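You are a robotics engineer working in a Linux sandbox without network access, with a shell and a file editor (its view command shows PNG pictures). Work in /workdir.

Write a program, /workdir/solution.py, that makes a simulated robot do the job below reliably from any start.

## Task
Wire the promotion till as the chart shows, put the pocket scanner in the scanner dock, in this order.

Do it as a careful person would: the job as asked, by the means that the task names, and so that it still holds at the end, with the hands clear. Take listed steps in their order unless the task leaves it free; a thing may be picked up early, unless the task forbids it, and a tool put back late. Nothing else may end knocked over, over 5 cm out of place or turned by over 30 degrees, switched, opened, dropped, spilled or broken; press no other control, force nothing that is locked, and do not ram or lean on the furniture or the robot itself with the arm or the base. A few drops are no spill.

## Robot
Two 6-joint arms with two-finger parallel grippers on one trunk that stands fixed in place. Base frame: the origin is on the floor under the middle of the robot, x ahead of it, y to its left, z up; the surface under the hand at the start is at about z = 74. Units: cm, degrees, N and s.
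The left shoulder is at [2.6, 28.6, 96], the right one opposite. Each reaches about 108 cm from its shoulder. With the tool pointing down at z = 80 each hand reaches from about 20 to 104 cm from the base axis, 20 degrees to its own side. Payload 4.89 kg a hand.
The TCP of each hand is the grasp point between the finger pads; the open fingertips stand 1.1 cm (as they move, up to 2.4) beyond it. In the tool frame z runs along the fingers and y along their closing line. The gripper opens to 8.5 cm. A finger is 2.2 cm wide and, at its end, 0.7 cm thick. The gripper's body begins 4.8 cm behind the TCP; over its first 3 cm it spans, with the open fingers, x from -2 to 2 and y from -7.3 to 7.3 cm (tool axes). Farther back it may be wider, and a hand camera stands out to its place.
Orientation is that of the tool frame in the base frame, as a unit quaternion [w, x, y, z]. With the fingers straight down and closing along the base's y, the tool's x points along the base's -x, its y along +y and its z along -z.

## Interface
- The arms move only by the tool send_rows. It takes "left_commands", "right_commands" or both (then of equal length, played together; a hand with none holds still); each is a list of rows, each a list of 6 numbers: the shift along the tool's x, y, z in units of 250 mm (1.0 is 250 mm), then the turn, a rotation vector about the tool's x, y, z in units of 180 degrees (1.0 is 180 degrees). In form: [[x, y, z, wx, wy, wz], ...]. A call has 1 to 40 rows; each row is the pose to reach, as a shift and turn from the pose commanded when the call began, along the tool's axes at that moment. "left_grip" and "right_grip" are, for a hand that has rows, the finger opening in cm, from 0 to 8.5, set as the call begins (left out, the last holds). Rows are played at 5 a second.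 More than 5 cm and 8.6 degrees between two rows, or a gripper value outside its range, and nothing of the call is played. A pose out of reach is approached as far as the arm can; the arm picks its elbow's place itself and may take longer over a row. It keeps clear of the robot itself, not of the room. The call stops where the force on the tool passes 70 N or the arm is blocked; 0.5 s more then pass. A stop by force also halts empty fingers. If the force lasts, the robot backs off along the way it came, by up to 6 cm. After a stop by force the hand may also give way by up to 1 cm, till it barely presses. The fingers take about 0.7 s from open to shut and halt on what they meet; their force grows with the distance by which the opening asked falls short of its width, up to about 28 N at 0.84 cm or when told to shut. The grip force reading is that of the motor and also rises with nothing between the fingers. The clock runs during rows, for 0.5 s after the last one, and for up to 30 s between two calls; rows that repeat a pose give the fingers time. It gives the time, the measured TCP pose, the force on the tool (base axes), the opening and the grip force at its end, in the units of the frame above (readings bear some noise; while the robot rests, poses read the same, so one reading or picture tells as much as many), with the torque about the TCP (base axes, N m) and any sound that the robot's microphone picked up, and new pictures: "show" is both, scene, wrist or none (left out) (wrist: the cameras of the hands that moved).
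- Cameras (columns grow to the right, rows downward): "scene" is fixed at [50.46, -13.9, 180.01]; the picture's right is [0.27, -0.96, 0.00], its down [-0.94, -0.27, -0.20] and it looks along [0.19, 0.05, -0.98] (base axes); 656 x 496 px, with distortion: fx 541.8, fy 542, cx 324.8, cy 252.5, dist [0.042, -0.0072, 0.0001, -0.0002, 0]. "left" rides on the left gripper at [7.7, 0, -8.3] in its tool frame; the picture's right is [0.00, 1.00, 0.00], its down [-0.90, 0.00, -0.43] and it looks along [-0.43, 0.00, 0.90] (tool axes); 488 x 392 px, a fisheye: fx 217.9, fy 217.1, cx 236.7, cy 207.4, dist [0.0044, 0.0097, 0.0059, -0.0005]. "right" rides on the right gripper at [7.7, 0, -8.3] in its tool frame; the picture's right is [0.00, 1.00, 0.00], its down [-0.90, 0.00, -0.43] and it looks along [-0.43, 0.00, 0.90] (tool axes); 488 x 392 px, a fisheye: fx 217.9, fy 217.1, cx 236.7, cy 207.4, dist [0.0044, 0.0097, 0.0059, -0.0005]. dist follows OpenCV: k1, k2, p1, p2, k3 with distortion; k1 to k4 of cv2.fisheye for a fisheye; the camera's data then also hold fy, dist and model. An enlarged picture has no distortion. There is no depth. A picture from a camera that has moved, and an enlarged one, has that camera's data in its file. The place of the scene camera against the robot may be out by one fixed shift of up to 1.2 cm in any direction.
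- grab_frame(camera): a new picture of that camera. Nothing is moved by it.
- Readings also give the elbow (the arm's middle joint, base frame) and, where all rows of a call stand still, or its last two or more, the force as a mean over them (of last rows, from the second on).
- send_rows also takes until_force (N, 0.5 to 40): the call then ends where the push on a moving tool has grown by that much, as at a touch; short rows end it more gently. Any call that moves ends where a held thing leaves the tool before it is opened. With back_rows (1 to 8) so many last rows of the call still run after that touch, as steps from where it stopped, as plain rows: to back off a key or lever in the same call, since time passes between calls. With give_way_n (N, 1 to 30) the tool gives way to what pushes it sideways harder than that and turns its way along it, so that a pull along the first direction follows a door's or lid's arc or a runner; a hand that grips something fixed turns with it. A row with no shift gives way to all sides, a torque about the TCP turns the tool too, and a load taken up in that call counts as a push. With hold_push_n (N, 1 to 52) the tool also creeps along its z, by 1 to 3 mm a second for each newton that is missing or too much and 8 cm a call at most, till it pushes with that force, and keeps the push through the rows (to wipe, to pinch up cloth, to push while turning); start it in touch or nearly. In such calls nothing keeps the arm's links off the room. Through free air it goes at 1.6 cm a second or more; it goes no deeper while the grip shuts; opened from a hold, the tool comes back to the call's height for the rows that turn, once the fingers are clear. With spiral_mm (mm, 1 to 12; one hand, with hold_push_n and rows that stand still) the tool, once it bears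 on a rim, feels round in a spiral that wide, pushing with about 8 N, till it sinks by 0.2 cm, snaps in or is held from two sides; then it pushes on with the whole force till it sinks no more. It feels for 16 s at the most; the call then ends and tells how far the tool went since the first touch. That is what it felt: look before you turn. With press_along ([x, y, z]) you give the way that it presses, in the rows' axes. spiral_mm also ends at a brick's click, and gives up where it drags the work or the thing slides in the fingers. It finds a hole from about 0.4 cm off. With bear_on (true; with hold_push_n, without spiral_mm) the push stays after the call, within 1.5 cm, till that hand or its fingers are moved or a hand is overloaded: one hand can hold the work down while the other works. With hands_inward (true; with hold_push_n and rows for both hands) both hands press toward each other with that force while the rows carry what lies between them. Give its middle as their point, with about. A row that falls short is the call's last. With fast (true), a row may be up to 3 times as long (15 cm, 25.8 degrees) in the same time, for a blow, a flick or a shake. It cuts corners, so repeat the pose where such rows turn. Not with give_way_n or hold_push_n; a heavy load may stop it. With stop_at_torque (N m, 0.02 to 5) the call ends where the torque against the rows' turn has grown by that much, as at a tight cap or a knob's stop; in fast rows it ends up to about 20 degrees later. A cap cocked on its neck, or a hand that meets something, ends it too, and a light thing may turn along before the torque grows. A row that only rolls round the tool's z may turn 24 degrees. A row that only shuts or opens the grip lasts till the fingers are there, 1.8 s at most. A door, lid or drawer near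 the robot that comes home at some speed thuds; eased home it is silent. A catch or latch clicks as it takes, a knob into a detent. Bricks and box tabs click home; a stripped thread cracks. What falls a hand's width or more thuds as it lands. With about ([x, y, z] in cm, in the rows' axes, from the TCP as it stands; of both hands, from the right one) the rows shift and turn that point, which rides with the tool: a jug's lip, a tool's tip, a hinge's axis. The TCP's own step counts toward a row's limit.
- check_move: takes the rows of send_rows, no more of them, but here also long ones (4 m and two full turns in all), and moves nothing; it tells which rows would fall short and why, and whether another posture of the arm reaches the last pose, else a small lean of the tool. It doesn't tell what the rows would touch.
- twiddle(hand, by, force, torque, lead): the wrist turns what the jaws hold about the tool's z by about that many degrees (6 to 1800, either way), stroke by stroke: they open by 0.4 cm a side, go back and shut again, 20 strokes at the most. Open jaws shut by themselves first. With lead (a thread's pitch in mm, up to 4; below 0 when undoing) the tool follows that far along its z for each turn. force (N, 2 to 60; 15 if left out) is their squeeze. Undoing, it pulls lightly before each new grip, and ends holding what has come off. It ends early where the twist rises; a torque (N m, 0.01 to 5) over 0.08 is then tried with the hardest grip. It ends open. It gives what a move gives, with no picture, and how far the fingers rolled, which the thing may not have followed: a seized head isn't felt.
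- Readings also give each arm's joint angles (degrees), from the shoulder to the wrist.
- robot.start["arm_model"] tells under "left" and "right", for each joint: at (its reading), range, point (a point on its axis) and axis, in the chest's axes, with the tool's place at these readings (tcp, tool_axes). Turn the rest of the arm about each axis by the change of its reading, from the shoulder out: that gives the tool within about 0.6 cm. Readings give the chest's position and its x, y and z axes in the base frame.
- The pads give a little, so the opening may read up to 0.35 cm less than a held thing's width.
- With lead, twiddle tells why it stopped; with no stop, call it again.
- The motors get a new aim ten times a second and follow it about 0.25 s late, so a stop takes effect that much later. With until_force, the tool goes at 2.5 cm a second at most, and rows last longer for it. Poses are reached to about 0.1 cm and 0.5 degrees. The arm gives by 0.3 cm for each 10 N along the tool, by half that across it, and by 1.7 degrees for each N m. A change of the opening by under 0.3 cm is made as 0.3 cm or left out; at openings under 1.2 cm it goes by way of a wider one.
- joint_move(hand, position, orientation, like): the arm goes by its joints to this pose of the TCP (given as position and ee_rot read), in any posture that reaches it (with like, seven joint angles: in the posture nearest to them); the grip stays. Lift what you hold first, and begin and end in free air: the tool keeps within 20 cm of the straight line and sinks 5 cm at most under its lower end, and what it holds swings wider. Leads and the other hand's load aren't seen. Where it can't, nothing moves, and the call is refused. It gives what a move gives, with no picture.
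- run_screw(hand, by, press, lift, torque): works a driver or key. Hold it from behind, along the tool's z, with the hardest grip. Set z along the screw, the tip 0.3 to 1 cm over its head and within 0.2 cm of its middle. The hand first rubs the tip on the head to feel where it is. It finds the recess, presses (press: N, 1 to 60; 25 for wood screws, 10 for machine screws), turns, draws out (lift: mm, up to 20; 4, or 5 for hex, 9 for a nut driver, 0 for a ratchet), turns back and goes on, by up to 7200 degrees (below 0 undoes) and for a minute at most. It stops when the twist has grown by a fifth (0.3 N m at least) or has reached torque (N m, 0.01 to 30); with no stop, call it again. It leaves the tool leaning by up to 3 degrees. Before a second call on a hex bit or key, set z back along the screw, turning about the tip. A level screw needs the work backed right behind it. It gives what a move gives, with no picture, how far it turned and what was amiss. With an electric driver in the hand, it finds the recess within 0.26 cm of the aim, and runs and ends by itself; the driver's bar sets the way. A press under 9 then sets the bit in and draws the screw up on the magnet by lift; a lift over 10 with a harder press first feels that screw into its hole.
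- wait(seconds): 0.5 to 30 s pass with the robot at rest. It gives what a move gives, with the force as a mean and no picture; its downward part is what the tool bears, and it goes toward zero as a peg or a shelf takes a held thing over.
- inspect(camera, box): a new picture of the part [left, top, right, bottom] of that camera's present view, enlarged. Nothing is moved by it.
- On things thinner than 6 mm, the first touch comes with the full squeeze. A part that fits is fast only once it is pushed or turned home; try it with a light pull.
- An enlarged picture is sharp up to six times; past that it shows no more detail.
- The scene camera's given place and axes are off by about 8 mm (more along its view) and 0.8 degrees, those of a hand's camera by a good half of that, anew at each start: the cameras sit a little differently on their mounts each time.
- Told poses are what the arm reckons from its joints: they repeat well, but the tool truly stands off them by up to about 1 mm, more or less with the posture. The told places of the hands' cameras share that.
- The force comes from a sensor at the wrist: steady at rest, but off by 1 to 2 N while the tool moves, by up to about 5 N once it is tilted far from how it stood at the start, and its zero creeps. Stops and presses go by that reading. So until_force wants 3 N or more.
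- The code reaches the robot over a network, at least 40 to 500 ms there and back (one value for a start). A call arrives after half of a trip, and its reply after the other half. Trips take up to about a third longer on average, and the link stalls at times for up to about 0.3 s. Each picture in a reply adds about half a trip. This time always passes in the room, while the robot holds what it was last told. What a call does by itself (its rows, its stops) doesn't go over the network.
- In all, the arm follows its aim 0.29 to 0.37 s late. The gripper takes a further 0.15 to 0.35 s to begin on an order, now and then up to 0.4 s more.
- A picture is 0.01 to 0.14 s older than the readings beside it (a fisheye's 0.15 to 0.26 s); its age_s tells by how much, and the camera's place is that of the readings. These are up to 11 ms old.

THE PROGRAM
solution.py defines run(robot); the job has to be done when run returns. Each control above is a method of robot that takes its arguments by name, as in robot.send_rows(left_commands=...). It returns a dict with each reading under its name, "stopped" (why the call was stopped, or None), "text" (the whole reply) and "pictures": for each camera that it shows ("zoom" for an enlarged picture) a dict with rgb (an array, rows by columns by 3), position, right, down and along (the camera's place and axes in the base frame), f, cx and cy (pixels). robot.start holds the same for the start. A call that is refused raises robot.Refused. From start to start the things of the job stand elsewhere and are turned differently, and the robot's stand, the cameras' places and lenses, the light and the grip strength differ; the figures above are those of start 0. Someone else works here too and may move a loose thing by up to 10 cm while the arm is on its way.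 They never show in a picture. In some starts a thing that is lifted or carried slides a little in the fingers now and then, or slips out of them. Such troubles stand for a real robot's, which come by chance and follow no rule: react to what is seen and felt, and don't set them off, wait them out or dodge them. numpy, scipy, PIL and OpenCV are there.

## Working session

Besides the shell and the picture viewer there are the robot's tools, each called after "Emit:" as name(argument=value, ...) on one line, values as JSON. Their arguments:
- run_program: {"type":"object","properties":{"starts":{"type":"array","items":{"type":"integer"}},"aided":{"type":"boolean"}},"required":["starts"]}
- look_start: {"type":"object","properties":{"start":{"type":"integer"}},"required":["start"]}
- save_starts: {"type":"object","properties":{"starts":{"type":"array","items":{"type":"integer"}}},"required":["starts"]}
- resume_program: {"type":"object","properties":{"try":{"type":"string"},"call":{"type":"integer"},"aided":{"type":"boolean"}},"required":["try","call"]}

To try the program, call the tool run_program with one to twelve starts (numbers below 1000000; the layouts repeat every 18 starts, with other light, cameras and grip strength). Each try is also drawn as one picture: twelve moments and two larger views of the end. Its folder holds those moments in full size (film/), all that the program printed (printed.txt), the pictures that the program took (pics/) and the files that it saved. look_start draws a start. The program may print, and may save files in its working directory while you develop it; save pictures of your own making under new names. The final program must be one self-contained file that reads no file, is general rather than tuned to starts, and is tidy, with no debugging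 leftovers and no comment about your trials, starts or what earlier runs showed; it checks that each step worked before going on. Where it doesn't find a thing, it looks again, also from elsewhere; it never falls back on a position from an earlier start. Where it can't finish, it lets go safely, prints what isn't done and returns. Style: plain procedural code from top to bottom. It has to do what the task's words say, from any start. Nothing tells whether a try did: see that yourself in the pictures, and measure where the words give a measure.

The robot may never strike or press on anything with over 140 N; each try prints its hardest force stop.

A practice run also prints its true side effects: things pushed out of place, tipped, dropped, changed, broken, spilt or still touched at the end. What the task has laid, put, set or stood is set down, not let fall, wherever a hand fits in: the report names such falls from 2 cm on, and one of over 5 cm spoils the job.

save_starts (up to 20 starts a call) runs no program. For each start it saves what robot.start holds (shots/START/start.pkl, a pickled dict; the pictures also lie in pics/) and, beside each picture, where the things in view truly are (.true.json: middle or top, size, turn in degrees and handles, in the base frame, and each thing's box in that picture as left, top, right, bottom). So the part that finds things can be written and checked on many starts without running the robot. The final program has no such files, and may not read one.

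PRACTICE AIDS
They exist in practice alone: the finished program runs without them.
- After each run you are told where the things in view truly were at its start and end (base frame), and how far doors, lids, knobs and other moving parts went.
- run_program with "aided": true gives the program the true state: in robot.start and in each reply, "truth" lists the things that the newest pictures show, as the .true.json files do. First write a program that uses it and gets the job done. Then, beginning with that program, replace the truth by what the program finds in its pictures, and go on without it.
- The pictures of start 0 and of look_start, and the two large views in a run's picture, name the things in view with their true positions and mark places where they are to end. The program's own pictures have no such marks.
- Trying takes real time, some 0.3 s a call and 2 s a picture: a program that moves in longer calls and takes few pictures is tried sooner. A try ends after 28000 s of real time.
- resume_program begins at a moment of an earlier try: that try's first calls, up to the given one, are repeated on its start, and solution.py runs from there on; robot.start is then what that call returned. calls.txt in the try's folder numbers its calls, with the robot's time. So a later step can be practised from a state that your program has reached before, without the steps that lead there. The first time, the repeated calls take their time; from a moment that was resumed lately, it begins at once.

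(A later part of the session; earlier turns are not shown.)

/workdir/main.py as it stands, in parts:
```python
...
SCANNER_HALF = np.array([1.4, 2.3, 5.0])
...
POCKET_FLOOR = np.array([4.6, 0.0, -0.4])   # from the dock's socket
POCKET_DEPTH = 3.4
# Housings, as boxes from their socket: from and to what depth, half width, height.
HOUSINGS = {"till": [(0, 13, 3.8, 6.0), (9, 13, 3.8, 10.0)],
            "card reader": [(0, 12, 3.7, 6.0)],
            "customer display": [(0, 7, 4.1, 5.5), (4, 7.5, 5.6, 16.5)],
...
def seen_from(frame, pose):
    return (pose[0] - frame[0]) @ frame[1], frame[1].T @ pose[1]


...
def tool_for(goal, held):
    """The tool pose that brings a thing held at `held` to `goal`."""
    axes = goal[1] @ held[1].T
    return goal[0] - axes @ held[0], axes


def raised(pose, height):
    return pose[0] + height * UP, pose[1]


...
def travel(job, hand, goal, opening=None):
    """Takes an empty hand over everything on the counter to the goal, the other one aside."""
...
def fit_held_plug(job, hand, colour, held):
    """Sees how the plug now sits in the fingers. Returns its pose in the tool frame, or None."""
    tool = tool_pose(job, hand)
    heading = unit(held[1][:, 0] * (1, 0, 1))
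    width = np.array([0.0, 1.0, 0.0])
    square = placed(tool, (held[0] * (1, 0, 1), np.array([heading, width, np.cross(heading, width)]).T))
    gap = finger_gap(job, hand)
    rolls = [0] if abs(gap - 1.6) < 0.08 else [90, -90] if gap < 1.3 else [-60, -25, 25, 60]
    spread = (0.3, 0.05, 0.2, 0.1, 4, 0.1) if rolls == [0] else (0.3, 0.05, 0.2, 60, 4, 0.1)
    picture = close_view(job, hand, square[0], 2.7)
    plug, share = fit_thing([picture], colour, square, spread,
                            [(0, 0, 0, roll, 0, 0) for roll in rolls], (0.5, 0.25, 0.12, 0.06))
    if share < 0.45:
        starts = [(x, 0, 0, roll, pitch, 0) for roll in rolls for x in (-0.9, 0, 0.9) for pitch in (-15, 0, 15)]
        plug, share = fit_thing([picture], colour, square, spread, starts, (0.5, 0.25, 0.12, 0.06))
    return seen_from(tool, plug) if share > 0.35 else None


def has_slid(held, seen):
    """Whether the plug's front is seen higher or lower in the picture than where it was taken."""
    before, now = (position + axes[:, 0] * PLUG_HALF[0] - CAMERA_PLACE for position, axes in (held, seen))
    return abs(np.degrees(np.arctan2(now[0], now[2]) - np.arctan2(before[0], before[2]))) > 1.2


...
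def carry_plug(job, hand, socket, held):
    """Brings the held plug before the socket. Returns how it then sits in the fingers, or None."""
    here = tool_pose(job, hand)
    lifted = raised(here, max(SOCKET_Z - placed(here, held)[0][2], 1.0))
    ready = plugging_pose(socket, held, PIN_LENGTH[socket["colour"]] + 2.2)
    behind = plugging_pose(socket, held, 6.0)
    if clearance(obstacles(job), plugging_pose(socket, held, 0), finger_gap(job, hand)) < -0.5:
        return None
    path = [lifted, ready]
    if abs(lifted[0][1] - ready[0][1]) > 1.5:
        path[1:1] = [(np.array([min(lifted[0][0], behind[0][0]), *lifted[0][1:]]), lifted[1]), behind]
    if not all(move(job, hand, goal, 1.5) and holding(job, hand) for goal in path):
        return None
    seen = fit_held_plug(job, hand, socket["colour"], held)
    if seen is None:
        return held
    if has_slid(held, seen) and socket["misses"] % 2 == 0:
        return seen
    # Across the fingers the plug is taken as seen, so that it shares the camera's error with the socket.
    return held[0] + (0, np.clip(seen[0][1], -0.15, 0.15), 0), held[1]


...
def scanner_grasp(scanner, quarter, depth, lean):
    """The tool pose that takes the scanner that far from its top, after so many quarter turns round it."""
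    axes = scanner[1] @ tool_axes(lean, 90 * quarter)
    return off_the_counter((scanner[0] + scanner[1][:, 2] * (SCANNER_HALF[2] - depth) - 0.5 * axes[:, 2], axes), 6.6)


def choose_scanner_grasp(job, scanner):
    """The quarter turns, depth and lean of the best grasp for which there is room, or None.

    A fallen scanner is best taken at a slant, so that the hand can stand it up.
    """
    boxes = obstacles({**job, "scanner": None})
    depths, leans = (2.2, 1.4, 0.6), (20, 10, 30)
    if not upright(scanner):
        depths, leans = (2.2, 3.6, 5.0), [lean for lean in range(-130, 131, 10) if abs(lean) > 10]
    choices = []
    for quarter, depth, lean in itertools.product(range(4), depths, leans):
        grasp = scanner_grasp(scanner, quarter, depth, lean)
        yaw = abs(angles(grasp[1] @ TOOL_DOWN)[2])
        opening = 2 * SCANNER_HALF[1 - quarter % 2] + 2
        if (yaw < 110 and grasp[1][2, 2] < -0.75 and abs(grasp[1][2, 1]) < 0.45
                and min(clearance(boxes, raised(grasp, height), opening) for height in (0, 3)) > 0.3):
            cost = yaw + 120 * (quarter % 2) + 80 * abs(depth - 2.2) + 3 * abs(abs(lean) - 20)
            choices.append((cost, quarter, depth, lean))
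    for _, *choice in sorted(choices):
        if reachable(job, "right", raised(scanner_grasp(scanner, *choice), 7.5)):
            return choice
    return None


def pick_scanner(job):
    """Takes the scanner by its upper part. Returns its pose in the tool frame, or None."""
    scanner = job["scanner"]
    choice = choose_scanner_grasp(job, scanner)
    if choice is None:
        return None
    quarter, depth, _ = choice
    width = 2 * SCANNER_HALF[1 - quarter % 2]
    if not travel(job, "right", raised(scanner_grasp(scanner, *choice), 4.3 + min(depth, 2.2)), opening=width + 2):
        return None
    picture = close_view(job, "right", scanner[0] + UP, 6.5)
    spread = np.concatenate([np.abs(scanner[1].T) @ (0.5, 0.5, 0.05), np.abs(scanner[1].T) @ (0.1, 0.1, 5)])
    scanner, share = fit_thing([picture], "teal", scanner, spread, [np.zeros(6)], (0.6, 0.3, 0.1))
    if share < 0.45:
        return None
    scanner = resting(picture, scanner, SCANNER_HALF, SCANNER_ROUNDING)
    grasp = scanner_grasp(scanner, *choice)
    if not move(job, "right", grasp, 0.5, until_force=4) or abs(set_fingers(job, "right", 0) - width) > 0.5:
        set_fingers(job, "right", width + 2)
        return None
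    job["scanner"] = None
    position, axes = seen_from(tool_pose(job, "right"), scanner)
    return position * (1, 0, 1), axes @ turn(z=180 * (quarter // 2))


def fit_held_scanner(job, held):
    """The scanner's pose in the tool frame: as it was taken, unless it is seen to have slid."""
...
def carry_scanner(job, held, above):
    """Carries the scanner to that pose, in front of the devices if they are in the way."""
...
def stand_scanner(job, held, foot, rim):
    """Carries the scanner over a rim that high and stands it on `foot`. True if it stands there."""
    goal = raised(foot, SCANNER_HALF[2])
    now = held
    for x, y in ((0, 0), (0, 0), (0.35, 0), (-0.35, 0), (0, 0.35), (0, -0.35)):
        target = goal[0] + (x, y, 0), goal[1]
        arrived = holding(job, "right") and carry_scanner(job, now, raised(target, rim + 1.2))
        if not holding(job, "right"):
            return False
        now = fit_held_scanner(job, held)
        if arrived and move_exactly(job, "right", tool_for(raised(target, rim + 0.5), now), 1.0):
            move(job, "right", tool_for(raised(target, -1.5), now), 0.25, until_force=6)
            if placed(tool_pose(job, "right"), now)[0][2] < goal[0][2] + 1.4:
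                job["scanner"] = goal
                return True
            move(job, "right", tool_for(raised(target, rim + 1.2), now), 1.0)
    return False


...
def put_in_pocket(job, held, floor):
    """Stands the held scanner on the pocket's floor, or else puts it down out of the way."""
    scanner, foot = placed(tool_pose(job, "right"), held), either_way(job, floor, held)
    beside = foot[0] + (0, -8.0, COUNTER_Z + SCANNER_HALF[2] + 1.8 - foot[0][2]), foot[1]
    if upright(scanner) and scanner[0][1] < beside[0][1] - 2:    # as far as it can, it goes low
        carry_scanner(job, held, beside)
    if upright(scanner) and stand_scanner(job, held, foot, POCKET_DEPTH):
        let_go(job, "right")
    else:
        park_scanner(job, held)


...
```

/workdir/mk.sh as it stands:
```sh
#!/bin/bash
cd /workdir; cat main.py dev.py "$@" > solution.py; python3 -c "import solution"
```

View /workdir/runs/017_start49/film.png

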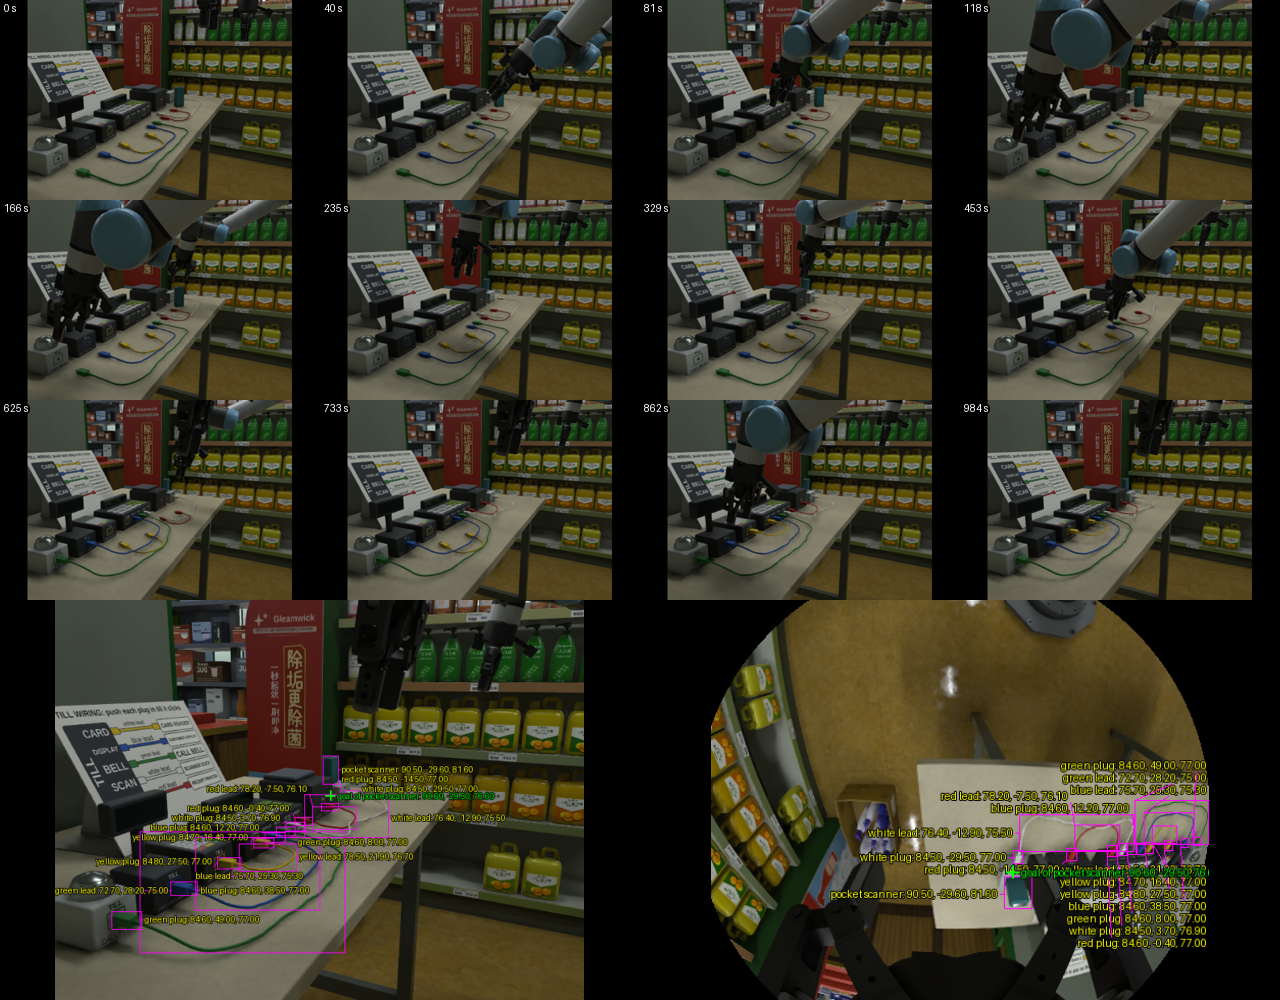

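```bash
cd /workdir && awk '/held thing/{f=1} f' runs/017_start51/printed.txt | cut -c1-230 | head -48; echo ....; grep -B9 "held thing" runs/017_start51/printed.txt | cut -c1-230
```

```text
[535|881]    send right  ['STOP9 the held thing left th'] at [90.53, -24.53, 89.51] F [-0.7, 0.4, 0.0] gap 3.59 2.1
[535|881] carry_scanner -> False 
[535|881] stand_scanner 3.40 -> False 
[535|881] stand_scanner 0.60 -> False 
[537|885] park_scanner -> None 
[541|890] is_docked -> False 
[543|893] spot_scanner 77.96 -16.53 -> [ 86.33 -32.83  79.  ] 
[547|898]   fit086 fit_scanner teal <[ 85.76 -32.23  78.98] [  0.3   0.4 -74.7]> share 0.44 n6 0.5s 
[547|898] fit_scanner [ 86.33 -32.83  79.  ] -> (<[ 87.29 -33.49  77.97] [ -0.8  55.4 101.1]>, 0.91) 
[550|904] plainness -> -0.25 
[550|904] plainness -> 0.00 
[550|904] top_up -> <[ 87.29 -33.49  77.97] [ -0.8  55.4 101.1]> 
[550|904] find_scanner -> True 
[551|904] choose_scanner_grasp -> (2, 2.20, -30) 
[554|910]   fit087 pick_scanner teal <[ 87.23 -33.67  77.83] [-0.2 55.4 97.9]> share 0.46 n1 0.0s 
[555|914]    send right 4 [] at [86.92, -31.28, 79.73] F [-1.4, 0.3, 0.6] gap 6.64 0.1
[557|919] pick_scanner -> None 
[562|927] is_docked -> False 
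[564|930] spot_scanner 83.29 -33.49 -> [ 89.63 -39.73  79.  ] 
[568|935]   fit088 fit_scanner teal <[ 88.72 -39.9   78.82] [ -0.8  -0.4 -96.5]> share 0.48 n6 0.5s 
[568|935] fit_scanner [ 89.63 -39.73  79.  ] -> (<[ 91.99 -40.56  75.44] [-102.5   88.1   -3.8]>, 0.90) 
[572|943] plainness -> -0.13 
[573|943] check_move {'stopped': None, 'text': 'right hand would fall short: row 1 (row 1: joint 3 at its end (1 is at the shoulder); short by 6.2 cm and 0.0 degrees; no clear posture reaches the last pose from here; it does with 
[578|950] plainness -> 0.05 
[578|950] top_up -> <[ 91.99 -40.56  75.44] [-102.5   88.1   -3.8]> 
[578|950] find_scanner -> True 
[579|950] choose_scanner_grasp -> (0, 2.20, 50) 
[583|959]   fit089 pick_scanner teal <[ 92.01 -40.58  75.42] [-105.3   88.1   -6.3]> share 0.96 n1 0.0s 
[584|963]    send right 4 [] at [91.36, -36.71, 76.81] F [-2.1, 0.9, 0.3] gap 6.59 0.1
[585|966] pick_scanner -> <[2.11 0.   3.57] [-179.8  -50.3  179.8]> 
[589|977] right_scanner -> True 
[590|980]    send right 5 ['STOP11 the force on the tool '] at [82.98, -38.84, 82.96] F [0.8, 0.6, -0.1] gap 4.64 36.1
[592|984] park_scanner -> None 
[596|991] is_docked -> False 
[598|994] spot_scanner 77.96 -16.53 -> [ 81.53 -37.63  79.  ] 
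[602|999]   fit090 fit_scanner teal <[ 82.88 -37.36  79.  ] [-0.  -0.1 91. ]> share 0.91 n6 0.3s 
[602|999] fit_scanner [ 81.53 -37.63  79.  ] -> (<[ 82.88 -37.36  79.  ] [-0.  -0.1 91. ]>, 0.91) 
[602|999] top_up -> <[ 82.88 -37.36  79.  ] [-0.  -0.1 91. ]> 
[602|999] find_scanner -> True 
[603|999] choose_scanner_grasp -> (2, 2.20, 20) 
[606|1006]   fit091 pick_scanner teal <[ 82.87 -37.44  79.  ] [-0.1 -0.1 91.4]> share 0.97 n1 0.0s 
[607|1011]    send right 4 [] at [82.95, -37.21, 82.31] F [-0.8, 0.5, 0.4] gap 6.64 0.0
[608|1012] pick_scanner -> <[ 0.91 -0.    3.2 ] [179.7 -19.9 179.9]> 
[610|1020] carry_scanner -> True 
[612|1025] carry_scanner -> True 
[613|1025]   fit092 fit_held_scanner teal <[ 90.61 -24.53  85.55] [ 0.5 -2.2 -0.3]> share 0.67 n1 0.0s 
[613|1025]   fit093 fit_held_scanner teal <[ 90.65 -24.53  85.59] [ 0.6 -1.3 -0.4]> share 0.87 n12 0.2s 
[613|1025] fit_held_scanner -> <[ 1.1  -0.03  3.83] [-179.9  -18.4  180. ]> 
....
[525|861]   fit084 fit_scanner teal <[ 95.87 -39.58  79.01] [ 0.1 -0.  -0.3]> share 0.95 n6 0.3s 
[525|861] fit_scanner [ 95.03 -39.73  79.  ] -> (<[ 95.87 -39.58  79.01] [ 0.1 -0.  -0.3]>, 0.95) 
[525|861] top_up -> <[ 95.87 -39.58  79.01] [ 0.1 -0.  -0.3]> 
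[525|861] find_scanner -> True 
[526|861] choose_scanner_grasp -> (0, 2.20, 20) 
[529|866]   fit085 pick_scanner teal <[ 95.97 -39.54  79.  ] [ 0.1  0.1 -0.4]> share 0.97 n1 0.0s 
[530|870]    send right 4 [] at [95.87, -39.55, 82.27] F [-0.6, 0.5, -0.4] gap 6.59 0.0
[531|872] pick_scanner -> <[1.02 0.   3.12] [-180.   -20.  -179.9]> 
[533|877] carry_scanner -> True 
[535|881]    send right  ['STOP9 the held thing left th'] at [90.53, -24.53, 89.51] F [-0.7, 0.4, 0.0] gap 3.59 2.1
```

```bash
cd /workdir && grep -E "^\[(13[2-9]|1[4-9][0-9])\|" runs/017_start32/printed.txt | cut -c1-230 | head -44
```

```text
[132|205] measure_socket right the till's SCAN socket/white -> True <[86.07 -1.38 77.  ] [ 0.   0.  -0.3]>
[135|209] find_plug right the till's SCAN socket/white the scanner dock/white -> <[80.89 -2.03 74.6 ] [0. 0. 0.]> 
[139|214]   fit006 fit_lying_plug white <[80.72 -2.02 74.59] [-0.1  0.9 -1.4]> share 0.99 n1 0.0s 
[139|214]   fit007 fit_lying_plug white <[80.72 -2.02 74.59] [-0.1  0.9 -1.4]> share 0.99 n7 0.2s 
[142|216]   fit008 fit_lying_plug white <[80.68 -2.   74.6 ] [-0.2  1.4 -1.6]> share 0.99 n1 0.0s 
[142|216]   fit009 fit_lying_plug white <[80.69 -2.   74.6 ] [-0.2  1.4 -1.6]> share 0.99 n7 0.2s 
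[142|216] hover_over_plug right white -> <[80.66 -2.   74.63] [-0.2  1.4 -1.6]> 
[145|220]    send right 5 [] at [79.82, -1.99, 76.7] F [0.0, 0.4, 0.2] gap 2.37 0.1
[145|220] lower_onto right 0.30 -> True 
[146|222] grip_plug right False -> <[-0.33  0.    2.21] [-180.   -15.1  179.9]> 1.61
[146|222] pick_plug right white -> <[-0.33  0.    2.21] [-180.   -15.1  179.9]> 
[149|225]   fit010 fit_held_plug white <[81.82 -1.48 76.74] [ 0.  -5.8 -0.4]> share 0.34 n1 0.1s 
[149|225]   fit011 fit_held_plug white <[82.81 -1.42 76.71] [ 0.   1.  -0.4]> share 0.41 n9 0.5s 
[149|225] fit_held_plug right white -> <[-1.48 -0.05  2.81] [180.  -16.4 180. ]> 
[149|225] slid? [-1.66 -2.83] True
[149|225] carry_plug right the till's SCAN socket/white -> <[-1.48 -0.05  2.81] [180.  -16.4 180. ]> 
[151|233]    send right 24 [] at [82.89, -1.33, 79.19] F [-6.4, -0.3, 0.3] gap 1.61 43.5
[151|233] push_home right the till's SCAN socket/white -> False rel [ 0.42 -0.01 -0.1 ] heldy -0.05
[153|239]    send right 4 [] at [77.4, -1.32, 76.89] F [0.5, 0.0, 0.4] gap 1.61 44.1
[153|239] put_plug_down right the till's SCAN socket/white -> None 
[156|245] plug_in right the till's SCAN socket/white -> False 
[160|251]   fit012 sticks_out white <[84.47 -1.45 76.99] [-14.7  -0.9  -0.1]> share 0.50 n3 0.2s 
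[164|257]   fit013 sticks_out white <[83.9  -1.34 77.01] [3.3 0.7 3.7]> share 0.51 n3 0.1s 
[164|257] sticks_out right the till's SCAN socket/white -> None 
[168|263] measure_socket right the till's SCAN socket/white -> True <[86.1 -1.4 77. ] [ 0.   0.  -0.3]>
[171|267] find_plug right the till's SCAN socket/white the scanner dock/white -> <[78.61 -1.41 74.6 ] [ 0.   0.  -7.5]> 
[175|272]   fit014 fit_lying_plug white <[78.51 -1.31 74.61] [-0.6  1.7 -6.9]> share 0.99 n1 0.0s 
[175|272]   fit015 fit_lying_plug white <[78.5  -1.31 74.62] [-0.6  1.7 -6.9]> share 0.99 n7 0.2s 
[178|274]   fit016 fit_lying_plug white <[78.49 -1.32 74.63] [-0.4  1.4 -7. ]> share 0.98 n1 0.1s 
[178|274]   fit017 fit_lying_plug white <[78.5  -1.32 74.62] [-0.4  1.4 -7. ]> share 0.98 n7 0.2s 
[178|274] hover_over_plug right white -> <[78.49 -1.32 74.63] [-0.4  1.4 -7. ]> 
[181|278]    send right 5 [] at [77.74, -1.18, 76.78] F [0.3, 0.3, 0.2] gap 2.29 0.2
[181|278] lower_onto right 0.30 -> True 
[182|280] grip_plug right False -> <[-0.24 -0.    2.28] [ 180.   -14.9 -179.9]> 1.61
[182|280] pick_plug right white -> <[-0.24 -0.    2.28] [ 180.   -14.9 -179.9]> 
[185|284]   fit018 fit_held_plug white <[81.71 -1.55 76.87] [ 0.  -2.4 -0.2]> share 0.36 n1 0.1s 
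[185|284]   fit019 fit_held_plug white <[82.76 -1.5  76.78] [ 0.   3.  -0.2]> share 0.38 n9 0.6s 
[185|284] fit_held_plug right white -> <[-1.27 -0.06  2.78] [-180.   -17.9  180. ]> 
[185|284] slid? [-1.49 -2.87] True
[185|284] carry_plug right the till's SCAN socket/white -> <[-0.24 -0.06  2.28] [ 180.   -14.9 -179.9]> 
[187|292]    send right 24 ['heard: snap'] at [83.9, -1.26, 79.15] F [-17.6, -0.7, 2.5] gap 1.61 43.9
[187|292] push_home right the till's SCAN socket/white -> True rel [-0.02  0.07 -0.  ] heldy -0.06
[190|298] plug_in right the till's SCAN socket/white -> True 
[194|304]   fit020 sticks_out white <[84.68 -1.39 77.  ] [ 0.4  0.9 -0.2]> share 0.99 n3 0.1s 
```

View /workdir/runs/017_start51/film.png

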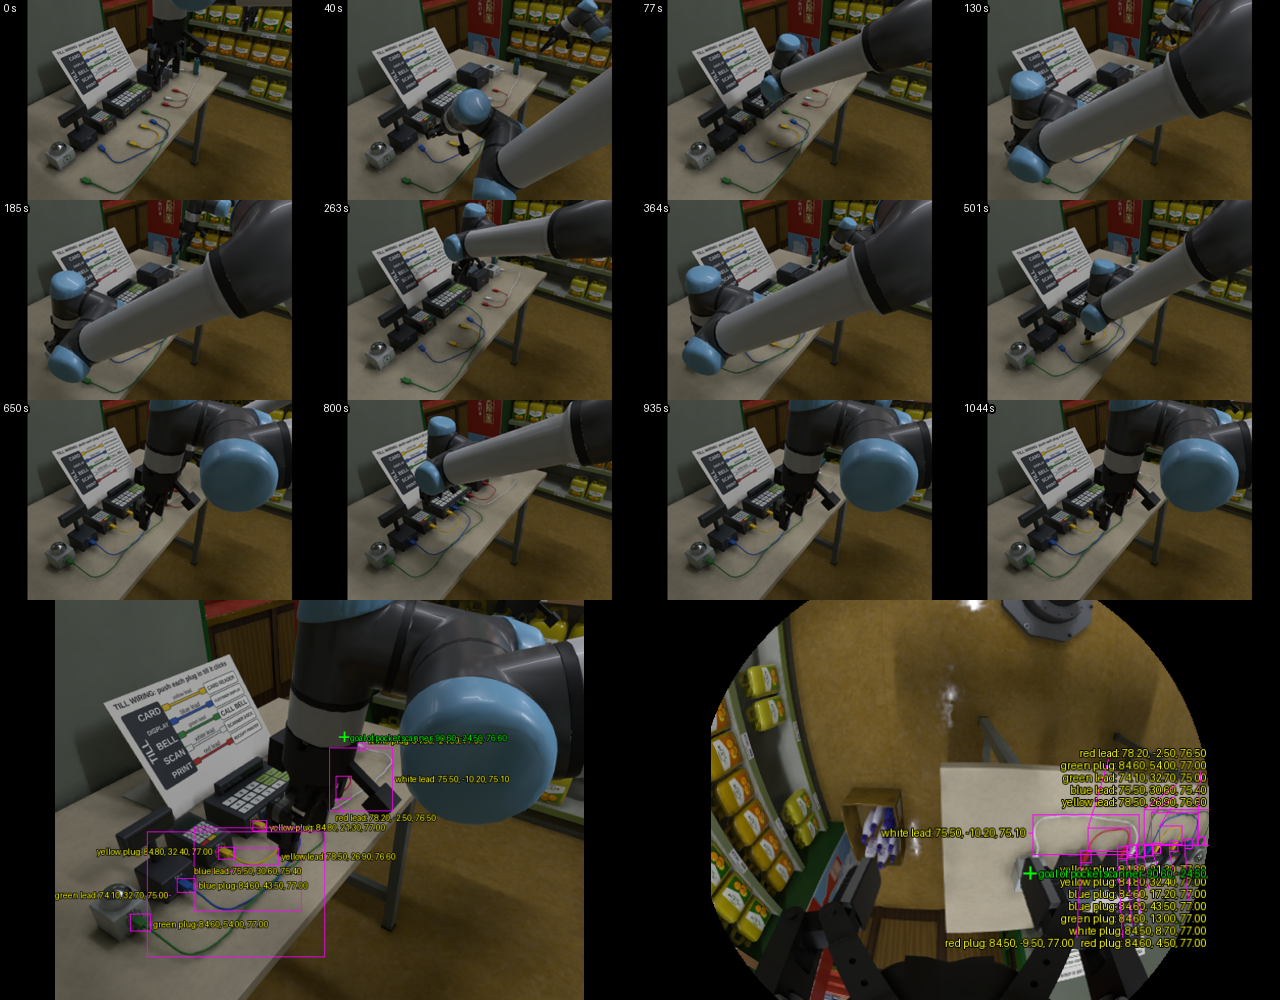

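```bash
cd /workdir && grep -B8 -A8 "held thing" runs/012_start36/printed.txt | cut -c1-200; echo; for d in runs/01[127]_start*; do python3 - $d <<'E'
import sys,re
d=sys.argv[1]; out=[]
for l in open(d+'/printed.txt'):
    m=re.search(r'(pick_scanner|fit_held_scanner) -> <\[(.*?)\] \[(.*?)\]',l)
    if m:
        p=[float(v) for v in m[2].split()]; a=[float(v) for v in m[3].split()]
        if m[1]=='pick_scanner': base=(p,a); out.append('|')
        else: out.append(f"{p[2]-base[0][2]:.1f}/{a[1]-base[1][1]:.0f}")
    if 'held thing' in l: out.append('LEFT')
if any(o not in('|','0.0/0') for o in out): print(d,' '.join(out))
E
done
```

```text
[488|742]   fit079 sticks_out white <[ 79.61 -34.38  77.  ] [0.4 0.7 0. ]> share 0.92 n3 0.1s 
[488|742] sticks_out right the scanner dock/white -> 0.03 
[495|751]   fit080 find_scanner teal <[ 91.11 -49.17  79.06] [-0.1  0.2  0.5]> share 0.98 n6 0.3s 
[495|751] find_scanner -> True 
[496|751] choose_scanner_grasp -> (0, 2.20, 20) 
[499|755]   fit081 pick_scanner teal <[ 91.17 -49.23  79.05] [-0.1  0.3  0.3]> share 0.95 n1 0.0s 
[500|759]    send right 4 [] at [91.02, -49.24, 82.31] F [-1.5, -0.5, 1.3] gap 6.61 0.0
[501|761] pick_scanner -> <[0.96 0.   3.19] [ 179.9  -20.2 -179.8]> 
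[503|766]    send right  ['STOP13 the held thing left th'] at [86.23, -36.51, 89.59] F [-1.8, -0.1, 2.1] gap 1.85 1.7
[503|766] carry_scanner -> False 
[503|766] stand_scanner 3.40 -> False 
[503|766] stand_scanner 0.60 -> False 
[509|775]   fit082 is_docked teal <[ 85.66 -34.34  82.06] [-1.2  0.6 -0.5]> share 0.51 n1 0.1s 
[509|775] is_docked -> True 
[509|775] dock_scanner -> True 
The till is wired and the scanner is in its dock.


runs/011_start0 | 0.7/4 | 0.0/0
runs/011_start10 | 0.0/0 LEFT LEFT | 0.0/0
runs/011_start11 | 1.9/-2 | 0.0/0
runs/011_start14 | 0.6/3 | 0.0/0
runs/011_start3 | 0.9/4 | 0.0/0
runs/011_start5 | 1.8/-1 | 0.0/0
runs/011_start8 | 0.7/4
runs/012_start36 | 0.0/0 | LEFT
runs/017_start51 | 0.0/0 | LEFT | | 0.6/2
runs/017_start54 | 0.0/0 | 1.8/-1
```

```bash
cd /workdir && for d in runs/01[0127]_start*; do python3 - $d <<'E'
import sys,re
d=sys.argv[1]; L=open(d+'/printed.txt').read().split('\n')
for i,l in enumerate(L):
    if 'slid?' in l and 'True' in l:
        fits=[re.search(r'fit_held_plug (\w+) .*share ([\d.]+)',x) for x in L[i-3:i]]
        fits=[f"{m[1]} {m[2]}" for m in fits if m]
        g=[x for x in L[max(0,i-8):i] if 'pick_plug' in x]; h=[x for x in L[i-2:i] if 'fit_held_plug' in x and '->' in x]
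        p=[x for x in L[i:i+8] if 'push_home' in x]
        print(d[5:],fits,l.split('slid?')[1],'| held',g[-1].split('->')[1][:22] if g else '','seen',h[-1].split('->')[1][:48] if h else '', '|',p[0].split('->')[1][:32] if p else '')
E
done; python3 - <<'E'
import glob,re,collections,numpy as np
S=collections.defaultdict(list)
for f in glob.glob('/workdir/runs/01[27]_start*/printed.txt'):
    for l in open(f):
        m=re.search(r'fit\d+ fit_held_plug (\w+) .*share ([\d.]+) n1 ',l)
        if m: S[m[1]].append(float(m[2]))
for c,v in S.items(): print(c,len(v),np.percentile(v,[0,10,25,50,90]))
E
```

```text
010_start7 ['white 0.37', 'white 0.46']  [-0.06 -1.6 ] True | held  <[-0.27 -0.    2.7 ]  seen  <[-0.78  0.12  3.09] [ 179.9  -41.2 -179.9]>  |  False rel [ 0.15  0.05 -0.12] h
012_start28 ['white 0.43', 'white 0.54']  [1.54 0.34] True | held  <[-0.28  0.    2.23]  seen  <[-0.46  0.07  2.87] [ 180.   -21.2 -180. ]>  |  False rel [-0.48  0.01 -0.07] h
017_start32 ['white 0.34', 'white 0.41']  [-1.66 -2.83] True | held  <[-0.33  0.    2.21]  seen  <[-1.48 -0.05  2.81] [180.  -16.4 180. ]>  |  False rel [ 0.42 -0.01 -0.1 ] h
017_start32 ['white 0.36', 'white 0.38']  [-1.49 -2.87] True | held  <[-0.24 -0.    2.28]  seen  <[-1.27 -0.06  2.78] [-180.   -17.9  180. ]>  |  True rel [-0.02  0.07 -0.  ] he
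blue 48 [0.39  0.5   0.545 0.6   0.676]
yellow 48 [0.47  0.557 0.6   0.655 0.703]
green 48 [0.41  0.567 0.59  0.635 0.72 ]
white 50 [0.27  0.369 0.39  0.425 0.531]
red 47 [0.38  0.54  0.6   0.67  0.734]
```

```bash
cd /workdir && cp main.py main_017.py && python3 - <<'E'
s=open('main.py').read()
def rep(a,b):
    global s
    assert s.count(a)==1,(a,s.count(a))
    s=s.replace(a,b)
rep('''    """Sees how the plug now sits in the fingers. Returns its pose in the tool frame, or None."""''',
    '''    """Sees how the plug now sits in the fingers: its pose in the tool frame, and the share confirmed."""''')
rep('''    return seen_from(tool, plug) if share > 0.35 else None
''','''    return seen_from(tool, plug), share
''')
rep('''    seen = fit_held_plug(job, hand, socket["colour"], held)
    if seen is None:
        return held
    if has_slid(held, seen) and socket["misses"] % 2 == 0:
        return seen
''','''    seen, share = fit_held_plug(job, hand, socket["colour"], held)
    if share < 0.35:
        return held
    # A slide that is seen clearly is believed at once, a doubtful one after a miss; each miss swaps the two.
    if has_slid(held, seen) and (share > 0.56) == (socket["misses"] % 2 == 0):
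        return seen
''')
rep('''POCKET_DEPTH = 3.4
''','''POCKET_DEPTH = 3.4
SLIDE_ROOM = 2.8                            # under the carried scanner, which may slide down in the fingers
SCANNER_HOVER = 7.5                         # the fingers above their grasp, clear of the scanner's top
''')
rep("depths, leans = (2.2, 1.4, 0.6), (20, 10, 30)","depths, leans = (3.2, 2.2, 1.4, 0.6), (20, 10, 30)")
rep("80 * abs(depth - 2.2)","80 * abs(depth - depths[0])")
rep("raised(scanner_grasp(scanner, *choice), 7.5)","raised(scanner_grasp(scanner, *choice), SCANNER_HOVER)")
rep('''    quarter, depth, _ = choice
    width = 2 * SCANNER_HALF[1 - quarter % 2]
    if not travel(job, "right", raised(scanner_grasp(scanner, *choice), 4.3 + min(depth, 2.2)), opening=width + 2):''',
'''    quarter = choice[0]
    width = 2 * SCANNER_HALF[1 - quarter % 2]
    if not travel(job, "right", raised(scanner_grasp(scanner, *choice), SCANNER_HOVER), opening=width + 2):''')
rep("carry_scanner(job, now, raised(target, rim + 1.2))","carry_scanner(job, now, raised(target, rim + SLIDE_ROOM))")
rep('''tool_for(raised(target, rim + 1.2), now), 1.0)''','''tool_for(raised(target, rim + SLIDE_ROOM), now), 1.0)''')
rep('''    now = held
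    for x, y in''','''    now = fit_held_scanner(job, held)
    for x, y in''')
rep("COUNTER_Z + SCANNER_HALF[2] + 1.8 - foot[0][2]","COUNTER_Z + SCANNER_HALF[2] + SLIDE_ROOM - foot[0][2]")
open('main.py','w').write(s)
E
grep -n "def put_in_pocket" -A12 main.py; grep -n "def stand_scanner" -A20 main.py; grep -n "def park_scanner" -A10 main.py
```

```text
1240:def put_in_pocket(job, held, floor):
1241-    """Stands the held scanner on the pocket's floor, or else puts it down out of the way."""
1242-    scanner, foot = placed(tool_pose(job, "right"), held), either_way(job, floor, held)
1243-    beside = foot[0] + (0, -8.0, COUNTER_Z + SCANNER_HALF[2] + SLIDE_ROOM - foot[0][2]), foot[1]
1244-    if upright(scanner) and scanner[0][1] < beside[0][1] - 2:    # as far as it can, it goes low
1245-        carry_scanner(job, held, beside)
1246-    if upright(scanner) and stand_scanner(job, held, foot, POCKET_DEPTH):
1247-        let_go(job, "right")
1248-    else:
1249-        park_scanner(job, held)
1250-
1251-
1252-def dock_scanner(job):
1155:def stand_scanner(job, held, foot, rim):
1156-    """Carries the scanner over a rim that high and stands it on `foot`. True if it stands there."""
1157-    goal = raised(foot, SCANNER_HALF[2])
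1158-    now = fit_held_scanner(job, held)
1159-    for x, y in ((0, 0), (0, 0), (0.35, 0), (-0.35, 0), (0, 0.35), (0, -0.35)):
1160-        target = goal[0] + (x, y, 0), goal[1]
1161-        arrived = holding(job, "right") and carry_scanner(job, now, raised(target, rim + SLIDE_ROOM))
1162-        if not holding(job, "right"):
1163-            return False
1164-        now = fit_held_scanner(job, held)
1165-        if arrived and move_exactly(job, "right", tool_for(raised(target, rim + 0.5), now), 1.0):
1166-            move(job, "right", tool_for(raised(target, -1.5), now), 0.25, until_force=6)
1167-            if placed(tool_pose(job, "right"), now)[0][2] < goal[0][2] + 1.4:
1168-                job["scanner"] = goal
1169-                return True
1170-            move(job, "right", tool_for(raised(target, rim + SLIDE_ROOM), now), 1.0)
1171-    return False
1172-
1173-
1174-def either_way(job, foot, held):
1175-    """Of the two ways round that the scanner can stand on `foot`, the one that suits the wrist."""
1204:def park_scanner(job, held):
1205-    """Puts the held scanner down out of the way and lets go of it."""
1206-    if not upright(placed(tool_pose(job, "right"), held)):
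1207-        right_scanner(job, held)
1208-        set_down(job, "right")
1209-    elif not stand_scanner(job, held, either_way(job, parking_place(job), held), 0.6):
1210-        set_down(job, "right")
1211-    let_go(job, "right")
1212-
1213-
1214-def clear_scanner(job):
```

```bash
cd /workdir && ./mk.sh && awk 'length>120' main.py | wc -l
```

```text
0
```

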